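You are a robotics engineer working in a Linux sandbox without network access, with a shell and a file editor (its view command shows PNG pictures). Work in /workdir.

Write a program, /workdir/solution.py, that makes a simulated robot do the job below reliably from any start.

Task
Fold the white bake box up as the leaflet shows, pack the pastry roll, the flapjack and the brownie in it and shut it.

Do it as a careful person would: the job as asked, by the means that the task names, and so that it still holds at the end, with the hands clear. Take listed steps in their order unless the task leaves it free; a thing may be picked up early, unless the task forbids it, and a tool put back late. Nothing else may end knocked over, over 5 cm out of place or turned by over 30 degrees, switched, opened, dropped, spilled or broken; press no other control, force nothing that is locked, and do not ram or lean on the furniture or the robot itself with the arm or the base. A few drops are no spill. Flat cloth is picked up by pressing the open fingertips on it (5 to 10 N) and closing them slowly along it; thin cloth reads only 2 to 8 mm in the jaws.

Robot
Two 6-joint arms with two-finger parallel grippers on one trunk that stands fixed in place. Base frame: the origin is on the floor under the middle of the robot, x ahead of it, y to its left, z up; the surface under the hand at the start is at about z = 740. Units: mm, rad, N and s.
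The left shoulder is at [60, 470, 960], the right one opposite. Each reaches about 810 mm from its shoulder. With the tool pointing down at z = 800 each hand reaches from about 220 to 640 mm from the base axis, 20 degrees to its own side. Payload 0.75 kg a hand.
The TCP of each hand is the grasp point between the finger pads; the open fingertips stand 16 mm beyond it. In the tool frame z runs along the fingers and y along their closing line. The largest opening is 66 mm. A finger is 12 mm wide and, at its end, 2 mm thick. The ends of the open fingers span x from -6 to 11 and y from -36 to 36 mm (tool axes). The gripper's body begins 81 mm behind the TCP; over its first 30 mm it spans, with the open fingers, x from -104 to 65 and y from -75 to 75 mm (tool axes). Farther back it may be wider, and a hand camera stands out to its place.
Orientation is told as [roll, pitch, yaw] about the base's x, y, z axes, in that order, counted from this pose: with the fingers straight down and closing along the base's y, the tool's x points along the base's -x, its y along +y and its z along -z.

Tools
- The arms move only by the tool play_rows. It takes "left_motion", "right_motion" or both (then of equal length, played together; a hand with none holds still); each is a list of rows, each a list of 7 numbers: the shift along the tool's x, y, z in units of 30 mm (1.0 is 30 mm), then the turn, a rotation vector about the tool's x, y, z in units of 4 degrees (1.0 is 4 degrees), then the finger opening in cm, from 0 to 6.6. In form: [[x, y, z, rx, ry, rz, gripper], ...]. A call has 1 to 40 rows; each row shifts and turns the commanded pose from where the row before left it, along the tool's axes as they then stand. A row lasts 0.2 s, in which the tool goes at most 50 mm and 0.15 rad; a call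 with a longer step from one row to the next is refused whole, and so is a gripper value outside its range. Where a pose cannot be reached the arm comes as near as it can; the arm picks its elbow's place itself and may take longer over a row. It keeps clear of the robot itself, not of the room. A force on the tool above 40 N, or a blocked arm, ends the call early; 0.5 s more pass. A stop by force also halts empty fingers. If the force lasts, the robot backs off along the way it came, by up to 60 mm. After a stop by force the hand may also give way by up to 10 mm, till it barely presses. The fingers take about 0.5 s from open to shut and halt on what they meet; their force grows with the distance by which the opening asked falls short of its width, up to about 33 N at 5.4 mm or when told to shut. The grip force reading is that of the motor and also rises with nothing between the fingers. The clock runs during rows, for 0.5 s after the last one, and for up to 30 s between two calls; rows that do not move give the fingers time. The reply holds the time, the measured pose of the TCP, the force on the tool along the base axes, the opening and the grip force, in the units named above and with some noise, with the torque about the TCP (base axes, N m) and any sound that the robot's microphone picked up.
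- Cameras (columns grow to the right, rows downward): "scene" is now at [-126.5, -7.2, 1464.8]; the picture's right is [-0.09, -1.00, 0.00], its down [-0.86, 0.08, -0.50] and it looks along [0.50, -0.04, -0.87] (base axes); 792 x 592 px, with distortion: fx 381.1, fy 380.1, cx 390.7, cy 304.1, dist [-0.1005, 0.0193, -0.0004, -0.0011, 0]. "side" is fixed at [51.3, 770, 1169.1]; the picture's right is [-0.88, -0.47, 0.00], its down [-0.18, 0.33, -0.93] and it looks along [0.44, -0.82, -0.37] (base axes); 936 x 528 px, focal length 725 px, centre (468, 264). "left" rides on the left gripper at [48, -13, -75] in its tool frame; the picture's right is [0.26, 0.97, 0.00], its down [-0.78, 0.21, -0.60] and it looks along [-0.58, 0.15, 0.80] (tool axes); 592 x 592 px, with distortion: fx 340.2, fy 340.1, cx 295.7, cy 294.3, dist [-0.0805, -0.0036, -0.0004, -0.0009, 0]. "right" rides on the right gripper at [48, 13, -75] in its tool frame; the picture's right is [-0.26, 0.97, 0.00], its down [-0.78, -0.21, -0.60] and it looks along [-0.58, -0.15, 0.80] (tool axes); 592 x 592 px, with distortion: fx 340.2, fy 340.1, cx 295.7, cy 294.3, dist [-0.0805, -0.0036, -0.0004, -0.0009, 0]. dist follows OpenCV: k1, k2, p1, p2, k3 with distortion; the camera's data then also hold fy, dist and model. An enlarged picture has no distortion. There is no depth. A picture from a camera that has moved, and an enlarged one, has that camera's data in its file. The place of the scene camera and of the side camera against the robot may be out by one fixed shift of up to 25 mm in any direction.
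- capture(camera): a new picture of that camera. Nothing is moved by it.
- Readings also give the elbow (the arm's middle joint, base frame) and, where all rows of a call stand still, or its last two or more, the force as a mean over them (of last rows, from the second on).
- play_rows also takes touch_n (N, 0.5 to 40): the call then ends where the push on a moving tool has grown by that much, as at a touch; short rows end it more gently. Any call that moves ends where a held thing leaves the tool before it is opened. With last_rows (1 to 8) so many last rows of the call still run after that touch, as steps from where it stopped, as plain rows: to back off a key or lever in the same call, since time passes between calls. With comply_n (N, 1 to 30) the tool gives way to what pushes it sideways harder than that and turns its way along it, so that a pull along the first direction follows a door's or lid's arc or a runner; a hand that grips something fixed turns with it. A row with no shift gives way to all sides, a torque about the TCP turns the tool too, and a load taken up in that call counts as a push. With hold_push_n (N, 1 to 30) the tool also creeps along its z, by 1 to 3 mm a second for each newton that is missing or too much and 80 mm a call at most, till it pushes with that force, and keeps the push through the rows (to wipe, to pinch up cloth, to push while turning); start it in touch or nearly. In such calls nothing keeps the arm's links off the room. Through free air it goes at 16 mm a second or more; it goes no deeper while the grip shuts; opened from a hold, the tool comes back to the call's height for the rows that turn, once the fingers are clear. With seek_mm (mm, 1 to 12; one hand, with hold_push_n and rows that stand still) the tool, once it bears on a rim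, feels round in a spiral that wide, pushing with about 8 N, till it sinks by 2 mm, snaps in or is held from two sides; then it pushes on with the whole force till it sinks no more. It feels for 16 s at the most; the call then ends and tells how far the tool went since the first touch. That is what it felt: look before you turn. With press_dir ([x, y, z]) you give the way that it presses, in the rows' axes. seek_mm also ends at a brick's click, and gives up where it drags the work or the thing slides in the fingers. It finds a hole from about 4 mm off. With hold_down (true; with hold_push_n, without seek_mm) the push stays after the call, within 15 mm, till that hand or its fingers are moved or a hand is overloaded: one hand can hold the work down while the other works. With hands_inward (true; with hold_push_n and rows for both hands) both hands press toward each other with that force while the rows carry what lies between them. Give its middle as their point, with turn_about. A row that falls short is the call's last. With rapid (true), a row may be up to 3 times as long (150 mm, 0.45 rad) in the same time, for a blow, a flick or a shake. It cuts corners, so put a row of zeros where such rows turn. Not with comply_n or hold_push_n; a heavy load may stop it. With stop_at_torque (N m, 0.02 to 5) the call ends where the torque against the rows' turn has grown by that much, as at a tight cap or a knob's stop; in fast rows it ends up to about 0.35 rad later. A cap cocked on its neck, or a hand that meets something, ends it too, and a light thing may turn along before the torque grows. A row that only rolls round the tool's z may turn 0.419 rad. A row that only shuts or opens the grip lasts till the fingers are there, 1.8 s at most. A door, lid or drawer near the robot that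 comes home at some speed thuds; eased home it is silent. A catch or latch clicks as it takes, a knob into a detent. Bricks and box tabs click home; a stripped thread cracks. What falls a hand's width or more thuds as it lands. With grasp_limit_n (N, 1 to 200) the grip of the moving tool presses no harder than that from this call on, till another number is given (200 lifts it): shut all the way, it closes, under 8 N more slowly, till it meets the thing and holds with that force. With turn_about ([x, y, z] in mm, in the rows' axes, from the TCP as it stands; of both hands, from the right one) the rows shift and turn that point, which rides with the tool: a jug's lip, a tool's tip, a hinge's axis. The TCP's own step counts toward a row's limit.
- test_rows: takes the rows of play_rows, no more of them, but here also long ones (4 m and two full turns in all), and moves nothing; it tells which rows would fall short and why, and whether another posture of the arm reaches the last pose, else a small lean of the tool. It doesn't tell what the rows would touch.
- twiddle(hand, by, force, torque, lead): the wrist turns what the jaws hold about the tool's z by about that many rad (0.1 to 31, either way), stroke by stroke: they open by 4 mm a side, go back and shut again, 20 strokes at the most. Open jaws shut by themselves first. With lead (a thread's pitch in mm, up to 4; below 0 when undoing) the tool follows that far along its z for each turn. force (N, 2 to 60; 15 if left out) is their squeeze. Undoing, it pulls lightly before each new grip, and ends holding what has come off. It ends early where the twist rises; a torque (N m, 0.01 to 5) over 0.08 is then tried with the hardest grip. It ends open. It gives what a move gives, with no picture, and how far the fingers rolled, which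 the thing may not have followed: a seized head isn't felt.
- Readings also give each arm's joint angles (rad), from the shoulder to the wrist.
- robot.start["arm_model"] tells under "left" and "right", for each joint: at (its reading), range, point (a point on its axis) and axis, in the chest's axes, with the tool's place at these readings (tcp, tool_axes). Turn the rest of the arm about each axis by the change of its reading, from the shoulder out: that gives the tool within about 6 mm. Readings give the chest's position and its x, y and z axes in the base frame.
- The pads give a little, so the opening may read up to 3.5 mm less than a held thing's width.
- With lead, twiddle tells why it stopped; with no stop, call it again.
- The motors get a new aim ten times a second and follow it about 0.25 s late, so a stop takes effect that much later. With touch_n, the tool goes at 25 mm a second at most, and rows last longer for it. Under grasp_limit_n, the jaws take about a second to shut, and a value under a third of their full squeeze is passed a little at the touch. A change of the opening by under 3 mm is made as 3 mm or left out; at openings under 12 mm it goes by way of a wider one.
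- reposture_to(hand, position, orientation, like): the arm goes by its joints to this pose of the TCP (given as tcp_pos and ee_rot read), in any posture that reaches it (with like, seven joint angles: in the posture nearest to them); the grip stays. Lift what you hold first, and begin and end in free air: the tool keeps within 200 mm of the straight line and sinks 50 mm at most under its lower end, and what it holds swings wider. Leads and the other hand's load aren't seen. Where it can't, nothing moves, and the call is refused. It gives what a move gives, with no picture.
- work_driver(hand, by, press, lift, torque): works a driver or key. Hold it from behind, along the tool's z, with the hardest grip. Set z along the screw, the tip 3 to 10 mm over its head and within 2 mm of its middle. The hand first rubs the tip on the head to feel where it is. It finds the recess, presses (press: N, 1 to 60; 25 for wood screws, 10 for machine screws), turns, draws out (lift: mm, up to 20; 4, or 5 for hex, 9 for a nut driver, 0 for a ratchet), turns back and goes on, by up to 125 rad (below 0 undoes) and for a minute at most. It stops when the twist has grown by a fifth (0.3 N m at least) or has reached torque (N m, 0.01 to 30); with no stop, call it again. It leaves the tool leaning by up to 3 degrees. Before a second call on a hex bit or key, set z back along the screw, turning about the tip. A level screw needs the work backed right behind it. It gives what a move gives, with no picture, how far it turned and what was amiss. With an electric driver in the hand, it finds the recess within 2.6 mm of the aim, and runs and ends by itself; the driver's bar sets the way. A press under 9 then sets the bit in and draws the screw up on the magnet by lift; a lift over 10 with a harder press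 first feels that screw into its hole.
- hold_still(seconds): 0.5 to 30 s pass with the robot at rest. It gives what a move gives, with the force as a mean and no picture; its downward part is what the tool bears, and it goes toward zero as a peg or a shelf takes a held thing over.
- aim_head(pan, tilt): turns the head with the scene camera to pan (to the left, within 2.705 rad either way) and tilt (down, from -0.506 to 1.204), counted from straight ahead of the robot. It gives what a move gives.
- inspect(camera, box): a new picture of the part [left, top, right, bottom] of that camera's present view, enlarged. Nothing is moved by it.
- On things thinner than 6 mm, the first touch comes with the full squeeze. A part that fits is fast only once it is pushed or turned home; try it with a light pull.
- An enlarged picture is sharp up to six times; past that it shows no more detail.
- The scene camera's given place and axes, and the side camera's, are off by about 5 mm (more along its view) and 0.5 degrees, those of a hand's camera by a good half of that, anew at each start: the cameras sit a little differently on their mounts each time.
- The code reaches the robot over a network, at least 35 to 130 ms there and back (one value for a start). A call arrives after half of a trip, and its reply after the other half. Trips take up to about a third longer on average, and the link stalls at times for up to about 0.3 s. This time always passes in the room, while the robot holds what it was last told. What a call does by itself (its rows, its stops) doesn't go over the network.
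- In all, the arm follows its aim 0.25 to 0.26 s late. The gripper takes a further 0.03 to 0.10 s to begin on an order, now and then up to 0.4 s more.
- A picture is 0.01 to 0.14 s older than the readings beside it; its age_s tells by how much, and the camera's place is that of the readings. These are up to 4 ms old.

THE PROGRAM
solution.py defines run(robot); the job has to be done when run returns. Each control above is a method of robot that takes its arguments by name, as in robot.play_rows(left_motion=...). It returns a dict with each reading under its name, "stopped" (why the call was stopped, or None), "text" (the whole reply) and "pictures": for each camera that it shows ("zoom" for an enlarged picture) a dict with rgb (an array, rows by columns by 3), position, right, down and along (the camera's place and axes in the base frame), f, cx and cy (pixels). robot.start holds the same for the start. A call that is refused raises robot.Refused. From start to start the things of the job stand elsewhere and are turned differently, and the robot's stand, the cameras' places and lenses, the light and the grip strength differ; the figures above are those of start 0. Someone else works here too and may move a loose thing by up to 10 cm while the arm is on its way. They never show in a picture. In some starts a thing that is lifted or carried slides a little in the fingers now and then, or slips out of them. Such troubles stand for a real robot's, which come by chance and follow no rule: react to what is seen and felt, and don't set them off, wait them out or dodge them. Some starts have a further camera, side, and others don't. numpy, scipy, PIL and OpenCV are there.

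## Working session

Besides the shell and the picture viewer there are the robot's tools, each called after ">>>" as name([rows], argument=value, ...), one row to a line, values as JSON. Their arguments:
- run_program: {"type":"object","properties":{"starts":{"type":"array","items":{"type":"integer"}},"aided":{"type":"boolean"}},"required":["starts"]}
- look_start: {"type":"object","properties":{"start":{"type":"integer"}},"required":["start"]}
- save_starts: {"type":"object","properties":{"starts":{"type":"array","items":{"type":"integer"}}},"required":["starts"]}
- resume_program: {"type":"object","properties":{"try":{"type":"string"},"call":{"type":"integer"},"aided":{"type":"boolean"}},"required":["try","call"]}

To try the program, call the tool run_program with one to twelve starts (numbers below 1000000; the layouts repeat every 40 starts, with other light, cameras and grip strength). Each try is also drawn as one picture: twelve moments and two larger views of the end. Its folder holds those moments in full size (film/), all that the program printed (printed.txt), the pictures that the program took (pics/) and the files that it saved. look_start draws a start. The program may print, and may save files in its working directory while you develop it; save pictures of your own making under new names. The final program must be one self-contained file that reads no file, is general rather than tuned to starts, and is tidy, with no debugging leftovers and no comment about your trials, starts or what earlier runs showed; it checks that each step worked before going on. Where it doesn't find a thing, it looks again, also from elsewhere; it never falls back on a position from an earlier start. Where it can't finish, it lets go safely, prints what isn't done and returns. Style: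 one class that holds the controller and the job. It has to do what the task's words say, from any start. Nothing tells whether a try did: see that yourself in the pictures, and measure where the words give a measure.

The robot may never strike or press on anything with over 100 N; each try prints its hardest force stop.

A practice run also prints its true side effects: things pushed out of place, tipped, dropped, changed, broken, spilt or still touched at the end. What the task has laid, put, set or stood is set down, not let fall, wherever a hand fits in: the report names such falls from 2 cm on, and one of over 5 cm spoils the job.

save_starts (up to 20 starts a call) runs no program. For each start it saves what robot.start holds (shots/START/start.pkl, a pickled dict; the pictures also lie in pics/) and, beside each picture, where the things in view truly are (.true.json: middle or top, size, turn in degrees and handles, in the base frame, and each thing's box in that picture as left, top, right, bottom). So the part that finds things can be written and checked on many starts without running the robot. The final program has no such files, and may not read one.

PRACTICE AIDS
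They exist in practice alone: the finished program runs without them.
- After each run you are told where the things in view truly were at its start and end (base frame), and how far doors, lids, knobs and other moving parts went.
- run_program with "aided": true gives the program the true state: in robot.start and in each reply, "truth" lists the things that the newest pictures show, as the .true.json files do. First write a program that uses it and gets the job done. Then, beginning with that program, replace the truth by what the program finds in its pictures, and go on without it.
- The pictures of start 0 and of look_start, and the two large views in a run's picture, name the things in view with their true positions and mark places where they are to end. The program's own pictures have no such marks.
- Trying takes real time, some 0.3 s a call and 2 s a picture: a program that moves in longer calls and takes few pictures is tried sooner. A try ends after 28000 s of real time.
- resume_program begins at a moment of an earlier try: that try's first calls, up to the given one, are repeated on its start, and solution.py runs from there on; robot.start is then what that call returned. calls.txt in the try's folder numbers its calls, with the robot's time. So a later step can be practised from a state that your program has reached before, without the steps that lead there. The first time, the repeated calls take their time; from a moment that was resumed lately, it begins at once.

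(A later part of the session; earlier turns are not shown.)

```bash
cd /workdir && cat src/p1.py
```

```text
"""Folds the bake box as the leaflet shows, packs the three bakes in it and shuts it.

Lengths are in mm, forces in N and the angles of hinges and hands in degrees. The box's own frame has its origin
on the table under the middle of the base, +y towards the front wall and +x towards the left side wall. Card springs
back to about 0.58 of the angle it was held at, so each crease is bent well past the angle it is to keep.
"""
import itertools
import re

import cv2
import numpy as np
from scipy.optimize import least_squares, minimize
from scipy.spatial.transform import Rotation

LEFT, RIGHT = HANDS = ('left', 'right')
SIDE = {LEFT: -1, RIGHT: 1}
SHOULDER = {LEFT: np.array([60., 470, 960]), RIGHT: np.array([60., -470, 960])}
REST = {LEFT: np.array([320., 500, 950]), RIGHT: np.array([300., -560, 950])}
UPPER, CRANK, FORE, HAND = np.hypot(300, 60), np.arctan2(60, 300), 300., 200.
Q_MIN = np.array([-3.05, -1.81, 0.26, -3.05, -1.83, -3.05])
Q_MAX = np.array([3.05, 1.22, 3.10, 3.05, 2.19, 3.05])
STIFFNESS = np.array([200., 130, 160, 60, 100, 40])
DOWN = np.diag([-1., 1, -1])
FLANGE = np.array([[0, 0, 1.], [0, 1, 0], [-1, 0, 0]])
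TIP = np.array([3.8, 0, 16.3])
HAND_CORNERS = np.array([(x, y, -97) for x, y in ((-108, 0), (61, 0), (0, 75), (0, -75))] + [(0, 0, 0), (0, 0, -216)])
FINGER = np.array([(x, y, -d) for d in (0, 15, 30, 45) for x in (-5, 5 + d / 5) for y in (0, 2.7 + 0.4 * d)])
EX, EY, EZ = np.eye(3)
ZERO = np.zeros(3)
TABLE, CARD, KEPT_SHARE = 740., 3., 0.58

# Places (x, y, yaw) of the box at which the arms reach what they need, clear of the tray and the leaflet.
FOR_WALLS = (390, -235, 0)
FOR_LOCKING = (368, -122, 0)
FOR_NEAR_WING = (388, -150, 0)
FOR_FAR_WING = (382, -135, -8)
FOR_FLAP = (372, -135, -8)
FOR_PACKING = (360, -135, 20)

# Views for the hands' calibration: fingertips from the middle of the blank, then spin, lean and way of the lean.
VIEWS = {
    RIGHT: [(-60, 20, 190, 0, 0, 0), (-70, 20, 130, 0, 30, -110), (-30, 0, 140, 90, 25, -150),
            (-40, 90, 120, 45, 35, 160), (-20, 60, 150, -60, 30, -150), (-60, 80, 100, 20, 20, -60)],
    LEFT: [(20, 310, 160, -130, 45, 50), (50, 210, 150, -130, 35, 100), (-110, 330, 190, -150, 45, 140),
           (-60, 270, 90, 40, 45, 100), (10, 200, 90, 30, 40, 80), (-110, 140, 130, 20, 45, 150)],
}

# Name: length, width, height, squareness, colour (log red/green and red/blue against the card's), place in the box.
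BAKES = {
    'pastry roll': (100, 40, 28, 4, (0.24, 0.75), (-40, -5, 0)),
    'flapjack': (85, 38, 22, 14, (0.28, 0.93), (40, -5, 0)),
    'brownie': (52, 48, 24, 14, (0.37, 0.61), (2, -13, 0)),
}
WOOD = np.array([0.18, 0.47])


def mirrored(half):
    return half + [(-x, y) for x, y in half[::-1]]


def blank_panels():
    """Name: parent, a point of the hinge, the way from the hinge to the free end, outline; all lying flat."""
    panels = {
        'base': (None, (0, 0), (0, 1), mirrored([(91.5, 74), (91.5, -74)])),
        'front': ('base', (0, 74), (0, 1), mirrored([(92.4, 125.2), (92.4, 74)])),
        'top': ('front', (0, 125.2), (0, 1), mirrored([(88.6, 131.9), (88.6, 125.2)])),
        'inner': ('top', (0, 131.9), (0, 1), mirrored([(85.5, 180), (88.4, 131.9)])),
        'back': ('base', (0, -74), (0, -1), mirrored([(91.4, -74), (91.4, -125)])),
        'lid': ('back', (0, -125), (0, -1), mirrored([(87, -125), (87, -263.2)])),
        'flap': ('lid', (0, -263.2), (0, -1), mirrored([(82, -263.2), (70.5, -305.5)])),
    }
    for s, side in ((1, 'left'), (-1, 'right')):
        for name, parent, at, way, shape in (
                ('side', 'base', (91.5, 0), (1, 0), [(91.5, 72), (142, 72), (142, -72), (91.5, -72)]),
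                ('front ear', side + ' side', (118, 70.7), (0, 1),
                 [(94.6, 70.7), (94.6, 129.5), (130.5, 129.5), (140, 110.5), (140, 70.7)]),
                ('back ear', side + ' side', (118, -70.7), (0, -1),
                 [(140, -70.7), (140, -110.5), (130.5, -129.5), (94.6, -129.5), (94.6, -70.7)]),
                ('wing', 'lid', (86.8, -210), (1, 0),
                 [(86.8, -132), (97, -134), (110, -146), (122, -163), (129.5, -179), (129.5, -239.5), (86.8, -255)])):
            panels[f'{side} {name}'] = (parent, (s * at[0], at[1]), (s * way[0], way[1]),
                                        [(s * x, y) for x, y in shape][::s])
    return panels


PANELS = blank_panels()
HINGES = list(PANELS)[1:]
SIDES = ('right side', 'left side')
INDEX = {name: i for i, name in enumerate(PANELS)}


# ---------------------------------------------------------------- geometry and kinematics

def sin(degrees):
    return np.sin(np.radians(degrees))


def cos(degrees):
    return np.cos(np.radians(degrees))


def bearing(v):
    return np.degrees(np.arctan2(v[1], v[0]))


def wrap(degrees, period=360):
    return (degrees + period / 2) % period - period / 2


def rx(degrees):
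    c, s = cos(degrees), sin(degrees)
    return np.array([[1, 0, 0], [0, c, -s], [0, s, c]])


def ry(degrees):
    c, s = cos(degrees), sin(degrees)
    return np.array([[c, 0, s], [0, 1, 0], [-s, 0, c]])


def rz(degrees):
    c, s = cos(degrees), sin(degrees)
    return np.array([[c, -s, 0], [s, c, 0], [0, 0, 1]])


def rotvec(m):
    return Rotation.from_matrix(m).as_rotvec()


def rotmat(v):
    return Rotation.from_rotvec(v).as_matrix()


def unit(v):
    v = np.asarray(v, float)
    return v / (np.linalg.norm(v, axis=-1, keepdims=True) + 1e-12)


def tilted(spin, lean=0, way=0):
    """Tool axes: fingers down and turned by spin, then the wrist leant over towards the bearing 'way'."""
    return rz(way) @ ry(lean) @ rz(spin - way) @ DOWN


def chain(hand, q):
    """The TCP, the tool's axes, and a point and the axis of each joint."""
    s, base, a = SIDE[hand], SHOULDER[hand], np.degrees(q)
    heading = rz(s * a[0])
    elbow = base + heading @ ry(a[1] + np.degrees(CRANK))[:, 2] * UPPER
    fore = heading @ ry(a[1] + a[2] - 90)
    wrist = elbow + fore[:, 0] * FORE
    rolled = fore @ rx(s * a[3])
    bent = rolled @ ry(a[4])
    tool = bent @ rx(s * a[5]) @ FLANGE
    points = np.array([base, base, elbow, wrist, wrist, wrist])
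    axes = np.array([s * EZ, heading[:, 1], heading[:, 1], s * fore[:, 0], rolled[:, 1], s * bent[:, 0]])
    return wrist + tool[:, 2] * HAND, tool, points, axes


def fk(hand, q):
    return chain(hand, q)[:2]


def ik(hand, p, tool, near=None):
    s = SIDE[hand]
    w = p - tool[:, 2] * HAND - SHOULDER[hand]
    heading, r, d = np.arctan2(w[1], w[0]), np.hypot(w[0], w[1]), np.linalg.norm(w)
    if not 60 < d < UPPER + FORE - 0.3:
        return None
    a = np.arctan2(r, w[2]) - np.arccos((UPPER ** 2 + d * d - FORE ** 2) / (2 * UPPER * d))
    f = np.arctan2(UPPER * np.cos(a) - w[2], r - UPPER * np.sin(a))
    m = (rz(np.degrees(heading)) @ ry(np.degrees(f))).T @ tool @ FLANGE.T
    q = np.array([s * heading, a - CRANK, f - a + CRANK + np.pi / 2, s * np.arctan2(m[1, 0], -m[2, 0]),
                  np.arccos(np.clip(m[0, 0], -1, 1)), s * np.arctan2(m[0, 1], m[0, 2])])
    flipped = q * [1, 1, 1, 1, -1, 1] + [0, 0, 0, np.pi, 0, np.pi]
    if near is None:
        return q if abs(q[3]) < 2.4 else wrap(flipped, 2 * np.pi)
    return min((near + wrap(x - near, 2 * np.pi) for x in (q, flipped)), key=lambda x: np.abs(x - near).sum())


def gravity(hand, q):
    _, tool, points, axes = chain(hand, q)
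    base, elbow, wrist = points[0], points[2], points[3]
    torque = np.zeros(6)
    for mass, centre, last in ((0.8, base + 0.6 * (elbow - base), 2), (0.9, elbow + 0.6 * (wrist - elbow), 3),
                               (0.65, wrist + tool @ [-10, 0, 85], 6)):
        arm = (centre - points[:last]) / 1000
        torque[:last] += 9.81 * mass * (axes[:last, 1] * arm[:, 0] - axes[:last, 0] * arm[:, 1])
    return torque


def frames(state):
    """For a state (x, y, yaw, hinge angles): rotation and shift of each panel's middle plane from the flat blank."""
    spins, shifts = [rz(state[2])], [np.array([state[0], state[1], TABLE + CARD / 2])]
    for name, angle in zip(HINGES, state[3:]):
        parent, at, way, _ = PANELS[name]
        at, k = np.array([*at, 0.]), INDEX[parent]
        fold = rx(angle * way[1]) if way[1] else ry(-angle * way[0])
        spins.append(spins[k] @ fold)
        shifts.append(shifts[k] + spins[k] @ (at - fold @ at))
    return np.array(spins), np.array(shifts)


def panel_corners(state):
    return [np.c_[shape, np.zeros(len(shape))] @ spin.T + shift
            for spin, shift, (*_, shape) in zip(*frames(state), PANELS.values())]


def first_hit(spins, shifts, eye, points, skip=-1):
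    """For rays from the eye through the points: how far along (1 at the point) they first meet a panel, and which."""
    hits = np.full((len(PANELS), len(points)), np.inf)
    for k, (*_, shape) in enumerate(PANELS.values()):
        start, rays = (eye - shifts[k]) @ spins[k], (points - eye) @ spins[k]
        t = -start[2] / (rays[:, 2] + 1e-9)
        hit, inside = start[:2] + t[:, None] * rays[:, :2], (t > 0) & (skip != k)
        for a, b in zip(np.array(shape, float), np.roll(shape, -1, 0)):
            inside &= (hit - a) @ unit([a[1] - b[1], b[0] - a[0]]) < 1
        hits[k, inside] = t[inside]
    return hits.min(0), np.where(np.isinf(hits.min(0)), -1, hits.argmin(0))


def edge_table(step=5):
    """Points along the panels' edges: place, tangent, panel, whether cut rather than creased, whether of a slot."""
    rows = []
    loops = [(name, shape) for name, (*_, shape) in PANELS.items()]
    loops += [('base', [(x - 18, 65.5), (x + 18, 65.5), (x + 18, 70.2), (x - 18, 70.2)]) for x in (-50, 50)]
    for number, (name, shape) in enumerate(loops):
        slot = number >= len(PANELS)
        creases = [] if slot else [p for n, p in PANELS.items() if name in (n, p[0]) and p[0]]
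        for a, b in zip(np.array(shape, float), np.roll(shape, -1, 0)):
            length = np.linalg.norm(b - a)
            for u in np.linspace(3, length - 3, int(length / step)) / length if length > 10 else ():
                p = a + u * (b - a)
                cut = all(abs((p - at) @ np.array(way)) > 1.5 for _, at, way, _ in creases)
                if name == 'inner' and p[1] > 179 and 30 < abs(p[0]) < 70:
                    p = p + [0, 3] if 36 < abs(p[0]) < 64 else None
                if p is not None:
                    rows.append([*p, 0, *((b - a) / length), 0, INDEX[name], cut, slot])
    rows = np.array(rows)
    return rows[:, :3], rows[:, 3:6], rows[:, 6].astype(int), rows[:, 7] > 0, rows[:, 8] > 0


EDGE_AT, EDGE_ALONG, EDGE_PANEL, EDGE_CUT, EDGE_SLOT = edge_table()
FLAT = np.zeros(3 + len(HINGES))
ON_OUTLINE = first_hit(*frames(FLAT), 1e5 * EZ, EDGE_AT + 8 * np.cross(EZ, EDGE_ALONG) + TABLE * EZ)[1] < 0


# ---------------------------------------------------------------- vision

def project(pic, points, eye, axes):
    d = (points - eye) @ axes
    z = np.maximum(d[..., 2], 1.)
    x, y = d[..., 0] / z, d[..., 1] / z
    if 'dist' in pic:
        k1, k2, p1, p2, k3 = pic['dist']
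        r = np.minimum(x * x + y * y, 2.5)
        s = 1 + k1 * r + k2 * r * r + k3 * r ** 3
        x, y = x * s + 2 * p1 * x * y + p2 * (r + 2 * x * x), y * s + p1 * (r + 2 * y * y) + 2 * p2 * x * y
    return np.stack([pic['cx'] + pic['f'] * x, pic['cy'] + pic.get('fy', pic['f']) * y], -1)


def in_view(pic, cam, points):
    uv, sight = project(pic, points, *cam), unit(points - cam[0])
    return (uv > 5).all(-1) & (uv < np.array(pic['rgb'].shape[1::-1]) - 6).all(-1) & (sight @ cam[1][:, 2] > 0.55)


def told_pose(pic):
    return np.array(pic['position'], float), np.stack([pic['right'], pic['down'], pic['along']], 1).astype(float)


def mount(hand, error=np.zeros(6)):
    """Place and axes of a hand's camera in the tool's frame."""
    s = SIDE[hand]
    axes = np.array([[-0.2568 * s, -0.7752, -0.5772], [0.9665, -0.206 * s, -0.1534 * s], [0, -0.5973, 0.802]])
    return np.array([47.85, 12.3 * s, -74.6]) + error[:3], rotmat(error[3:]) @ rotmat(rotvec(axes))


def prepare(pic):
    """Adds to a picture how white each pixel is, and where no dark body (an arm, a finger) hides the view."""
    rgb = pic['smooth'] = cv2.GaussianBlur(pic['rgb'].astype(np.float32), (0, 0), 0.7)
    level = np.percentile(rgb[..., 2], 98)
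    dark = cv2.morphologyEx((rgb[..., 0] < 0.36 * level).astype(np.uint8), cv2.MORPH_OPEN, np.ones((9, 9)))
    pic['white'] = (rgb[..., 2] - 0.6 * rgb[..., 0]) / level
    pic['clear'] = 1 - cv2.dilate(dark, np.ones((9, 9))).astype(np.float32)
    return pic


def sample(image, uv):
    grid = uv.astype(np.float32).reshape(-1, *uv.shape[-2:])
    found = cv2.remap(image, grid[..., 0], grid[..., 1], cv2.INTER_LINEAR, borderMode=cv2.BORDER_REPLICATE)
    return found.reshape(uv.shape[:-1] + image.shape[2:])


def tints(rgb):
    return np.log((rgb[..., :1] + 3) / (rgb[..., 1:] + 3))


def image_normals(pic, cam, points, tangents, outward):
    uv = project(pic, points, *cam)
    normal = unit((project(pic, points + 0.1 * tangents, *cam) - uv)[:, ::-1] * [1, -1])
    normal *= np.where(((project(pic, points + 0.1 * outward, *cam) - uv) * normal).sum(1) < 0, -1, 1)[:, None]
    return uv, normal


def peak(score, steps):
    rows = np.arange(len(score))
    k = np.clip(score.argmax(1), 1, score.shape[1] - 2)
    a, b, c = score[rows, k - 1], score[rows, k], score[rows, k + 1]
    shift = np.clip(0.5 * (a - c) / np.minimum(a - 2 * b + c, -1e-6), -0.5, 0.5)
    return steps[k] + shift * (steps[1] - steps[0]), b


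def placed(points, box):
    return np.asarray(points, float) @ rz(box[2]).T + [box[0], box[1], TABLE]


def outside(points, place, length, width):
    """How far points lie outside a rectangle at this place, seen from above; below 0 within it."""
    return (np.abs((points - placed(ZERO, place)) @ rz(place[2]))[:, :2] - (length / 2, width / 2)).max(1)


def match_outline(pic, cam, state):
    """Edge points of the panels lying flat that agree with one camera pose near the given one, or None."""
    flat = ON_OUTLINE & (frames(state)[0][EDGE_PANEL, 2, 2] > cos(3))
    points, along = EDGE_AT[flat] + CARD * EZ, EDGE_ALONG[flat] @ rz(state[2]).T
    places = placed(points, state)
    for reach in (40, 25, 12, 6, 3):
        uv, normal = image_normals(pic, cam, places, along, np.cross(EZ, along))
        steps = np.arange(-reach - 6, reach + 6.01, 0.5)
        rgb = sample(pic['smooth'], uv[:, None] + normal[:, None] * steps[:, None])
        blue, tint = rgb[..., 2], (rgb[..., 0] - rgb[..., 2]) / (rgb[..., 0] + rgb[..., 2] + 10)
        shift, strength = peak((blue[:, 10:-14] - blue[:, 14:-10]) * (tint[:, 24:] - tint[:, 6:-18] > 0.1),
                               steps[12:-12])
        found, good = uv + normal * shift[:, None], (strength > 8) & in_view(pic, cam, places)
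        if good.sum() < 25:
            return None
        centre = places[good].mean(0)

        def moved(x):
            spin = rotmat(x[3:] / 200)
            return centre + spin @ (cam[0] - centre) + x[:3], spin @ cam[1]

        fit = least_squares(lambda x: np.r_[((project(pic, places, *moved(x)) - found) * normal).sum(1) * good,
                                            x * 0.01 * reach], np.zeros(6), loss='cauchy', f_scale=reach / 6)
        cam = moved(fit.x)
    agree = good & (np.abs(fit.fun[:-6]) < 0.8)
    if agree.sum() < max(40, 0.7 * good.sum()):
        return None
    card, wood = (np.median(tints(sample(pic['smooth'], (found + normal * d)[agree])), 0) for d in (-7, 14))
    return dict(pic=pic, points=points[agree], found=found[agree], normal=normal[agree], tints=(card, wood))


def match_fingers(hand, pics):
    """Edge points of the open fingers in the pictures of their hand's camera."""
    rows = []
    for s in (1, -1):
        y = s * pics[0]['opening'] / 2
        for a, b, outward, count in (([-1.07, y, 16.36], [8.61, y, 16.36], EZ, 6),
                                     ([-1.07, y, 16.36], [-15.07, y + s * 3.76, -23.64], -EX, 12),
                                     ([8.61, y + s * 2.66, 16.36], [13.81, y + s * 12.88, -8.64], [0, s, 0.4], 10)):
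            along = unit(np.subtract(b, a))
            rows += [(p, along, outward) for p in np.linspace(a + 1.5 * along, b - 1.5 * along, count)]
    points, tangents, outward = np.array(rows, float).transpose(1, 0, 2)
    grey = np.max([p['smooth'].mean(2) for p in pics], 0)
    grey = np.minimum(grey, 2 * np.percentile(grey, 10) + 60)
    pic, (eye, axes), error = pics[0], mount(hand), np.zeros(3)
    for reach in (30, 18, 8, 4, 3):
        uv, normal = image_normals(pic, (eye + error, axes), points, tangents, outward)
        steps = np.arange(-reach - 1, reach + 1.01, 0.25)
        line = sample(grey, uv[:, None] + normal[:, None] * steps[:, None])
        shift, strength = peak(line[:, 8:] - line[:, :-8], steps[4:-4])
        found, good = uv + normal * shift[:, None], strength > 12
        fit = least_squares(lambda x: np.r_[((project(pic, points, eye + x, axes) - found) * normal).sum(1) * good,
                                            x * 0.03 * reach], error, loss='cauchy', f_scale=reach / 6)
        error = fit.x
    good &= np.abs(fit.fun[:-3]) < 1.2
    return dict(pic=pic, points=points[good], found=found[good], normal=normal[good])


def edge_points(spins, shifts, which, face):
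    k = EDGE_PANEL[which]
    return np.einsum('nij,nj->ni', spins[k], EDGE_AT[which] + face[:, None] * EZ * CARD / 2) + shifts[k]


def visible_edges(pic, cam, spins, shifts):
    """Edge points at which white card is seen to end: numbers, faces, pixels and picture normals out of the white.

    An outer face is brightest when turned up, grey when upright and brown, like the table, when turned down.
    """
    every, k = np.arange(len(EDGE_AT)), EDGE_PANEL
    faces = np.sign(((cam[0] - shifts) * spins[:, :, 2]).sum(1))
    up = faces * spins[:, 2, 2]
    white, bright = up > np.where(faces > 0, -0.3, -0.08), np.r_[up > np.where(faces > 0, -0.3, 0.4), False]
    face, normal = faces[k], spins[k, :, 2]
    points = edge_points(spins, shifts, every, face)
    along = np.einsum('nij,nj->ni', spins[k], EDGE_ALONG)
    outward, back = np.cross(normal, along), -face[:, None] * normal * CARD
    uv, across = image_normals(pic, cam, points, along, outward)
    rim = ((project(pic, points + back, *cam) - uv) * across).sum(1)
    breadth = ((uv - project(pic, points - 8 * outward, *cam)) * across).sum(1)
    beside = points + 3.5 * outward + back * np.where(rim > 0, 1, 0.5)[:, None]
    (depth, behind), distance = first_hit(spins, shifts, cam[0], beside, k), np.linalg.norm(points - cam[0], axis=1)
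    outline = (~bright[k] | (breadth < 2)) & EDGE_CUT & bright[behind] & (np.abs(rim) + breadth > 2)
    outline &= (depth - 1) * distance > 12
    ends = (EDGE_CUT & (rim > 1.2) & (outward[:, 2] > -0.5)) | ((behind < 0) & (bright[k] | (outward[:, 2] > 0.5)))
    shut_lid = (k == INDEX['lid']) & (up[k] > 0.9) & (face < 0)
    good = outline | (white[k] & (breadth > 2) & (ends | EDGE_SLOT | shut_lid))
    good &= (1 - first_hit(spins, shifts, cam[0], points - 3 * outward, k)[0]) * distance < 1
    good &= in_view(pic, cam, points)
    face, across = np.where(outline & (rim > 0), -face, face), np.where(outline[:, None], -across, across)
    return every[good], face[good], project(pic, edge_points(spins, shifts, every, face), *cam)[good], across[good]


def edge_profile(pic, uv, across, reach):
    """How much like the end of a white face the picture looks at each half pixel along the normals."""
    if not len(uv):
        return np.zeros((0, int(4 * reach) + 1))
    line = uv[:, None] + across[:, None] * np.arange(-reach - 1.5, reach + 1.51, 0.5)[:, None]
    white = sample(pic['white'], line)
    return (white[:, :-6] - white[:, 6:]) * sample(pic['clear'], line)[:, 3:-3] / 0.3


def edge_marks(view, state, panels=PANELS):
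    """For each edge point of these panels that should show in a view, how clearly it does (0 to 1)."""
    which, _, uv, across = visible_edges(*view, *frames(state))
    keep = np.isin(EDGE_PANEL[which], [INDEX[name] for name in panels])
    if keep.any():
        keep &= sample(view[0]['clear'], uv) > 0.5
    return np.clip(edge_profile(view[0], uv[keep], across[keep], 2.5).max(1) / 0.5, 0, 1)


def fit_box(views, state, spread):
    """Fits a state of the box, known to within the spread, to views (picture, camera pose)."""
    free = np.flatnonzero(spread > 0)
    slack = [[1.5, 1.5, 1, 0.004, 0.004, 0.004 * (len(views) > 1)]] + [[0, 0, 1, 0.006, 0.006, 0]] * (len(views) - 1)
    scale = np.r_[spread[free], np.ravel(slack)]
    y, cover = np.zeros(len(scale)), np.eye(len(scale))

    def unpack(y):
        now, cams = state.copy(), []
        now[free] += (y * scale)[:len(free)]
        for (_, (eye, axes)), nudge in zip(views, (y * scale)[len(free):].reshape(-1, 6)):
            spot, spin = eye + axes[:, 2] * (TABLE - eye[2]) / min(axes[2, 2], -0.5), rotmat(nudge[3:])
            cams.append((spot + spin @ (eye - spot) + nudge[:3], spin @ axes))
        return now, frames(now), cams

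    def offsets(y, seen):
        _, panels, cams = unpack(y)
        return np.concatenate([((project(pic, edge_points(*panels, which, face), *cam) - uv) * across).sum(1)
                               for (pic, _), cam, (which, face, uv, across) in zip(views, cams, seen)])

    for _ in range(7):
        _, panels, cams = unpack(y)
        seen = [visible_edges(pic, cam, *panels) for (pic, _), cam in zip(views, cams)]
        if sum(len(s[0]) for s in seen) < 10:
            break
        slope = np.stack([offsets(y + 1e-3 * e, seen) for e in np.eye(len(y))], 1) / 1e-3
        doubt = np.sqrt(np.einsum('ni,ij,nj->n', slope, cover, slope) + 1.5)
        reach = int(min(2.5 * doubt.max(), 70)) + 2
        steps = np.arange(-reach, reach + 0.01, 0.5)
        score = np.vstack([edge_profile(pic, uv, across, reach) for (pic, _), (*_, uv, across) in zip(views, seen)])
        crest = (score >= np.roll(score, 1, 1)) & (score >= np.roll(score, -1, 1))
        best = (np.clip(score, 0, 0.6) * crest * np.exp(-0.25 * (steps / doubt[:, None]) ** 2)).argmax(1)
        found, strength = peak(np.where(np.abs(np.arange(len(steps)) - best[:, None]) < 2, score, -1), steps)
        trust = np.clip(strength / 0.3 - 0.5, 0, 1) * (np.abs(found) < 2.5 * doubt + 1)
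        move = np.zeros(len(y))
        for width in (1, 0.5, 0.25, 0.25):
            noise = np.hypot(width * doubt, 0.8)
            weight = trust / (1 + ((found - slope @ move) / noise) ** 2) ** 2 / (noise ** 2 * 6)
            known = slope.T @ (slope * weight[:, None]) + np.eye(len(y))
            move = np.linalg.solve(known, slope.T @ (weight * found) - y)
        y, cover = y + move, np.linalg.inv(known) + cover * 0.3
    now, _, cams = unpack(y)
    return now, [(pic, cam) for (pic, _), cam in zip(views, cams)]


def table_grid(cell, z):
    xs, ys = np.arange(100, 850, cell), np.arange(-800, 600, cell)
    return np.stack([*np.meshgrid(xs, ys, indexing='ij'), np.full((len(xs), len(ys)), z)], -1)


def stamp(polygons, cell, half):
    """A picture, on the table's grid, of polygons given about its middle."""
    image = np.zeros((2 * half + 1, 2 * half + 1), np.uint8)
    for polygon in polygons:
        cv2.fillPoly(image, [np.round((polygon[:, 1::-1] / cell + half) * 8).astype(np.int32)], 1, shift=3)
    return image


def search_box(view, state, yaws, cell=4.):
    """Coarse search for the box's outline against the table: likely places (x, y, yaw), best first."""
    pic, (eye, _) = view
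    grid, half, found = table_grid(cell, TABLE), int(360 / cell), []
    uv = project(pic, grid, *view[1])
    known, tint = in_view(*view, grid) & (sample(pic['clear'], uv) > 0.5), tints(sample(pic['smooth'], uv))[..., 1]
    near = known & (np.abs(grid[..., 0] - 420) < 200) & (np.abs(grid[..., 1] + 200) < 450)
    if near.sum() < 500:
        return []
    card, wood = np.percentile(tint[near], [8, 70])
    evidence = np.clip((card + wood - 2 * tint) / (wood - card + 1e-6) * 2, -1, 1) * known
    evidence = np.pad(evidence.astype(np.float32), half)
    for yaw in yaws:
        rays = [corners - eye for corners in panel_corners(np.r_[state[:2], yaw, state[3:]])]
        shape = stamp([(eye + r * (TABLE - eye[2]) / r[:, 2:])[:, :2] - state[:2] for r in rays], cell, half)
        ring = np.ones((9, 9))
        pattern = 2.3 * shape - cv2.dilate(shape, ring) - cv2.erode(shape, ring)
        match = cv2.matchTemplate(evidence, pattern.astype(np.float32), cv2.TM_CCORR)
        best = np.unravel_index(match.argmax(), match.shape)
        found.append((match[best], (*grid[best][:2], yaw)))
    return [place for _, place in sorted(found, reverse=True)]


def bake_shape(name, on_side=False):
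    length, width, height, power = BAKES[name][:4]
    size = (length, height, width) if on_side else (length, width, height)
    ways = np.array([(cos(b) * cos(a), cos(b) * sin(a), sin(b))
                     for a in range(0, 360, 15) for b in (-60, -35, -15, 0, 15, 35, 60)])
    return (ways / (np.abs(ways) ** power).sum(1, keepdims=True) ** (1 / power) + EZ) * size / 2 + 3.5 * EZ


def likeness(pic, name, uv):
    """From 1 where a picture has this bake's colour to -1 where it has another; 0 where an arm is in the way."""
    tint = sample(pic['tints'], uv)
    own, wood = (np.linalg.norm((tint - colour) * [3, 1], axis=-1) for colour in (BAKES[name][4], WOOD))
    return np.clip((np.minimum(wood, 0.36) - own) / 0.1, -1, 1) * sample(pic['unhidden'], uv)


def fit_outline(view, name, shape, start, spread):
    """Fits a bake's outline to the patch of its colour: its place (x, y, yaw), a mark of up to 3 and its tint."""
    pic, cam = view
    scale = pic['f'] / np.linalg.norm(placed(15 * EZ, start) - cam[0])

    def outline(place):
        hull = cv2.convexHull(project(pic, placed(shape, place), *cam).astype(np.float32))[:, 0]
        hull = np.vstack([hull, hull[:1]])
        run = np.r_[0, np.cumsum(np.linalg.norm(np.diff(hull, axis=0), axis=1))]
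        rim = np.stack([np.interp(np.linspace(0, run[-1], 72, endpoint=False), run, c) for c in hull.T], 1)
        outward = unit(np.roll(rim, -1, 0) - np.roll(rim, 1, 0))[:, ::-1] * [scale, -scale]
        inside = [rim.mean(0) + share * (rim - rim.mean(0)) for share in (0.25, 0.55)]
        return np.array(inside + [rim + d * outward for d in (-4, -1.5, 1.5, 4)])

    def mark(place):
        lines = outline(place)
        seen = (lines > 0).all(-1) & (lines < pic['rgb'].shape[1::-1]).all(-1)
        return (likeness(pic, name, lines) * seen).mean(1) @ [0.5, 0.5, 0.5, 0.5, -0.5, -0.5]

    spread = np.array([spread, spread, 1.5 * spread])
    fit = minimize(lambda x: 0.02 * x @ x - mark(start + x * spread), np.zeros(3), method='Nelder-Mead',
                   options=dict(initial_simplex=np.vstack([ZERO, np.eye(3)]) - 0.25, xatol=0.03, fatol=0.003))
    place = start + fit.x * spread
    return place, mark(place), np.median(sample(pic['tints'], outline(place)[:2]).reshape(-1, 2), 0)


def fit_bake(view, name, start, spread, fallen):
    """The fit of a bake lying flat or, if it is among the fallen and that fits clearly better, on its side."""
    flat = fit_outline(view, name, bake_shape(name), start, spread)
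    if name not in fallen:
        return flat
    on_side = fit_outline(view, name, bake_shape(name, True), start, spread)
    return on_side if on_side[1] > flat[1] + 0.3 else flat


def search_bakes(view, fallen, cell=3.):
    """The places (x, y, yaw) of the bakes that show in a view, by name; one that has fallen may lie on another."""
    pic, cam = view
    grid, half, options = table_grid(cell, TABLE + 17), int(75 / cell), []
    for name, (length, width, _, _, colour, _) in BAKES.items():
        alike = np.pad(likeness(pic, name, project(pic, grid, *cam)) * in_view(*view, grid), half).astype(np.float32)
        corners = np.array([(1, 1, 0), (1, -1, 0), (-1, -1, 0), (-1, 1, 0)]) * [length + 4, width + 4, 0] / 2
        yaws, matches = np.arange(0, 180, 10), []
        for yaw in yaws:
            shape = stamp([corners @ rz(yaw).T], cell, half)
            pattern = 1.6 * shape - 0.6 * cv2.dilate(shape, np.ones((7, 7)))
            matches.append(cv2.matchTemplate(alike, pattern.astype(np.float32), cv2.TM_CCORR))
        best, fits = np.max(matches, 0), [(None, 0.)]
        for _ in range(4):
            at = np.unravel_index(best.argmax(), best.shape)
            best[np.linalg.norm(grid - grid[at], axis=-1) < 35] = -np.inf
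            start = np.r_[grid[at][:2], yaws[np.argmax([m[at] for m in matches])]]
            place, mark, tint = fit_bake(view, name, start, 8, fallen)
            mark += 0.4 * (name in fallen)
            if mark > 1.3:
                fits.append((place, mark - min(np.linalg.norm((tint - colour) * [6, 2]), 1.5) - 0.7))
        options.append(fits)

    def merit(choice):
        spots = [place[:2] for place, _ in choice if place is not None]
        apart = all(np.linalg.norm(a - b) > 30 for a, b in itertools.combinations(spots, 2))
        return sum(mark for _, mark in choice) if apart else -1

    choice = max(itertools.product(*options), key=merit)
    return {name: place for name, (place, _) in zip(BAKES, choice) if place is not None}
```

```bash
cd /workdir && sed -n 290,490p src/p3.py
```

```text
        """The right hand holds the back down while the left folds the inner wall over the ears, into the box.

        One fingertip keeps the front wall nearly upright from outside while the other does the folding; that one sets
        the upper crease first, by pressing close to it. Then both hold the wall shut, with its tabs over their slots.
        """
        def anchor(flip):
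            return self.pose((0, -100, CARD), 90 + flip, 25, -90, 56)

        def pose(inside, roll, width):
            tool = rz(self.box[2]) @ ry(0.5 * roll - 25) @ rx(-roll) @ DOWN
            return self.world(inside) + tool[:, 1] * width / 2, tool, width

        def folding(force, top, inner, along, roll, gap=0):
            inside = self.spot('inner', (-38, 131.9 + along, -2.7), {'front': 90, 'top': top, 'inner': inner})
            return (*pose(inside, roll, (75.5 + gap - inside[1]) / cos(roll)), -force * EZ)

        def press_over(top, gap):
            """False where the finger is held up, as when the inner wall comes down on the ears' edges."""
            self.move(LEFT, folding(0, top, 0, 37, 42, gap + 3), speed=40)
            self.move(LEFT, folding(5, 82, 0, 25, 30, gap + 2), speed=35)
            for pause, *step in ((6, 10, 104, 0, 16, 22, gap), (0, 9, 100, 12, 25, 12), (0, 6, 98, 35, 33, 0)):
                self.move(LEFT, folding(*step), speed=37)
                if self.lag(LEFT)[2] > 4:
                    return False
                if pause:
                    self.wait(pause)
            return True

        self.place(FOR_LOCKING, 10)
        flip = self.best_flip(lambda f: [anchor(f)])
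        self.hover(lambda: anchor(flip), height=125)
        self.land(RIGHT, anchor(flip), 10)
        self.look()
        drop = 10 * (self.angle['top'] > 38)
        first = pose((-38, self.spot('inner', (0, 165, 0))[1] + 16, 74 - drop), 42, 56)
        self.travel(LEFT, first, 115)
        self.move(LEFT, first, grasp_limit_n=200)
        self.settle(LEFT)
        self.doubt.update(dict.fromkeys(('front', 'top', 'inner'), 25))
        self.move(LEFT, pose((-38, 75, 78 - drop), 42, 58), speed=40)
        if not any(press_over(top, gap) for top, gap in ((62 + 1.6 * drop, 1), (70, 3), (64, 4))):
            raise RuntimeError('the finger is caught on top of the wall')
        self.move(LEFT, folding(3, 97, 55, 38, 0), speed=40)
        tip, tool, _ = pose((-38, 65.5, 12), 0, 10)
        for force in (2, 7, 11, 11, 11):
            self.move(LEFT, (tip, tool, 0, -force * EZ), (), (), speed=30)
            if self.opening(LEFT) < 12:
                return self.ease_pinch()
            self.squeeze(LEFT, 26)
        raise RuntimeError('the inner wall does not swing home')

    def ease_pinch(self):
        """Slackens the left hand's grip till the inner wall can slide down in it."""
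        self.push(LEFT, 2)
        self.squeeze(LEFT, 0, 9)
        if self.last['left_finger_force'] > 15:
            self.squeeze(LEFT, 14)
            self.squeeze(LEFT, 0, 9)

    def bear_down(self, pose, forces, enough):
        """Presses ever harder on the front wall's narrow top with the right hand. False if the fingers slip off it."""
        def on_top():
            return self.aim(RIGHT)[2] + self.lag(RIGHT)[2] > pose[0][2] - 8

        self.land(RIGHT, pose, 6)
        try:
            for force in forces:
                if on_top() and not enough():
                    self.push(RIGHT, force)
        except RuntimeError as trouble:
            print(f'pressing no harder, as {trouble}')
        stayed = on_top()
        self.rise(RIGHT, 72)
        return stayed

    def lock_front(self):
        """Folds the front wall over and, while the left hand holds it shut, presses its top till the tabs click."""
        def ridge(flip, y=72, z=54):
            return self.pose((66, y, z), 55 + flip, 28, -35, 0)

        if self.angle['front'] > 80 and self.seat_front() and self.clicked:
            return
        self.fold_over()
        self.rise(RIGHT, 80)
        flip = min((0, 180), key=lambda f: np.linalg.norm(ridge(f)[1] - self.tip_pose(RIGHT, self.goal[RIGHT])[1]))
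        self.move(RIGHT, ridge(flip, -50, 80), ridge(flip, 72, 75), grasp_limit_n=200)
        for y in (72, 67, 77):
            if not self.clicked:
                self.bear_down(ridge(flip, y), (11, 14, 17, 20, 23), lambda: self.clicked)
        self.move(RIGHT, ridge(flip, -50, 80))
        self.move(LEFT, (None, None, 16, ZERO), (None, None, 45), ())
        self.rise(LEFT, 120)
        self.doubt.update(dict.fromkeys(SIDES, 4))
        if not self.clicked:
            self.measure_front()

    def measure_front(self):
        if self.clicked:
            for name in HINGES:
                if name in ('front', 'top', 'inner') or self.angle[name] > 50:
                    self.expect(name, 90, 1.5)
        else:
            self.survey()
            self.choose([dict(front=90, top=80, inner=100)] + [
                dict(front=front, top=top, inner=inner) for front in (50, 60, 70)
                for top, inner in ((20, 0), (40, 5), (55, 15), (58, 50), (46, 65), (25, 70))])
        self.survey()

    def seat_front(self):
        """Presses the middle of the locked wall's top, so that the tabs go right home. False if it is missed."""
        def ridge(flip, y=69.5):
            return self.pose((0, y, 54), 90 + flip, opening=0)

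        def firm():
            return abs(self.last['right_contact_force'][2]) > 31

        flip = self.best_flip(lambda f: [ridge(f)])
        self.hover(lambda: ridge(flip))
        return any(self.bear_down(ridge(flip, y), (11, 14, 16.5, 19, 21.5), firm) for y in (69.5, 75, 64))

    def fold_front(self):
        self.insist(lambda: self.clicked, self.lock_front, 6, self.measure_front)
        self.measure_front()
        seated = []
        self.insist(lambda: any(seated), lambda: seated.append(self.seat_front()))

    def raise_back(self):
        """The left hand holds the base while the right takes the far wing and swings back wall and lid up."""
        def pose(back, flip, opening=None):
            point = self.spot('left wing', (108.8, -195, 0), {'back': back})
            return self.pose(point, 90 + flip, back - 40, 90, opening)

        self.place(FOR_PACKING)
        start = self.angle['back']
        flip = self.best_flip(lambda f: [pose(back, f) for back in (start, 40, 74)])
        self.pin((-30, 5, CARD), 32)
        self.look()
        tip, tool, _ = pose(start, flip)
        self.travel(RIGHT, (tip - 80 * tool[:, 2], tool, 30), 90)
        self.move(RIGHT, (tip - 60 * tool[:, 2],), (tip,), speed=70)
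        self.squeeze(RIGHT, 0, 10)
        if self.opening(RIGHT) < 0.9:
            raise RuntimeError('the wing is not between the fingers')
        self.expect('back', 34, 15)
        self.move(RIGHT, *[pose(back, flip) for back in np.linspace(start, 74, 11)], speed=60)
        self.wait(8)
        self.move(RIGHT, *[pose(back, flip) for back in np.linspace(74, 38, 5)], speed=60)
        self.squeeze(RIGHT, 26)
        tip, tool, _ = pose(38, flip)
        self.move(RIGHT, (tip - 90 * tool[:, 2],))
        self.survey('back')

    # ------------------------------------------------------------ packing

    def holding(self, name, place, lean, tilt=0, height=0):
        """The left hand's pose at a bake that lies at this place: leant along it, and tilted across it."""
        tool = rz(place[2]) @ rx(tilt) @ ry(-lean) @ DOWN
        centre = np.array([*place[:2], TABLE + 4 + height + BAKES[name][2] / 2])
        return centre + tool[:, 2] * (BAKES[name][2] / 2 - 9 - abs(tilt) / 5) / cos(lean), tool

    def in_box(self, place):
        return outside(placed([ZERO], place), self.box, 180, 145)[0] < 0

    def room(self, name, place, points):
        """How far points at a bake in this place stay clear of the other bakes and on its side of the box's walls."""
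        over = points[:, 2] - TABLE
        gaps = [np.maximum(outside(points, self.box, 180, 145) * (-1 if self.in_box(place) else 1) - 3, over - 51)]
        for other in self.bakes.keys() - {name}:
            length, width, height = BAKES[other][:3]
            gaps.append(np.maximum(outside(points, self.bakes[other], length, width), over - height - 4))
        return np.min(gaps)

    def gap(self, name, place):
        """How far a bake at this place would lie from the others and from the walls."""
        return self.room(name, place, placed(bake_shape(name) * (1, 1, 0), place))

    def finger_places(self, name, place, turn, lean=38, height=0):
        """Cost, spot along a bake and opening with which the fingers best come down clear of what is next to it."""
        length, width = BAKES[name][:2]
        options = []
        for along, spare in itertools.product((0, -10, 10, -20, 20, -29, 29), (22, 12)):
            spot, opening = place + along * rz(place[2] + turn)[:, 0], min(66, width + spare)
            tip, tool = self.holding(name, spot + turn * EZ, lean, 0, height)
            fingers = np.vstack([(FINGER + opening / 2 * EY) * (1, s, 1) for s in (1, -1)])
            cost = 4 * max(0, 2 - self.room(name, place, tip + fingers @ tool.T)) + abs(along) / 2 + 3 * (spare < 22)
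            if abs(along) < length / 2 - 12:
                options.append((cost, spot, opening))
        return min(options, key=lambda option: option[0])

    def grasp(self, name, place):
        """Cost, turn, skew, lean and tilt of the best grasp of a bake at this place; askew or tilted only for reach."""
        options = []
        for turn in range(0, 360, 90 if name == 'brownie' else 180):
            crowding, spot, _ = self.finger_places(name, place, turn)
            for skew, lean, tilt in itertools.product(range(-30, 31, 10), (30, 38, 45), range(-24, 25, 6)):
                tip, tool = self.holding(name, spot + (turn + skew) * EZ, lean, tilt)
                body, q = tip + HAND_CORNERS @ tool.T, self.solve(LEFT, tip, tool)
                if q is not None and q[1] < 1.14 and np.linalg.norm(body[-1] - SHOULDER[LEFT]) < 594:
                    over_deck = (body[:, 0] < 210) & (body[:, 2] < 875)
                    cost = lean / 4 + abs(tilt) + 1.5 * abs(skew) + 100 * over_deck.any() + 20 * (abs(q[5]) > 2.6)
                    cost += 6 * unit(tool[:2, 2]) @ unit((SHOULDER[LEFT] - tip)[:2]) + 15 * (body[:4, 1].min() < 0)
```

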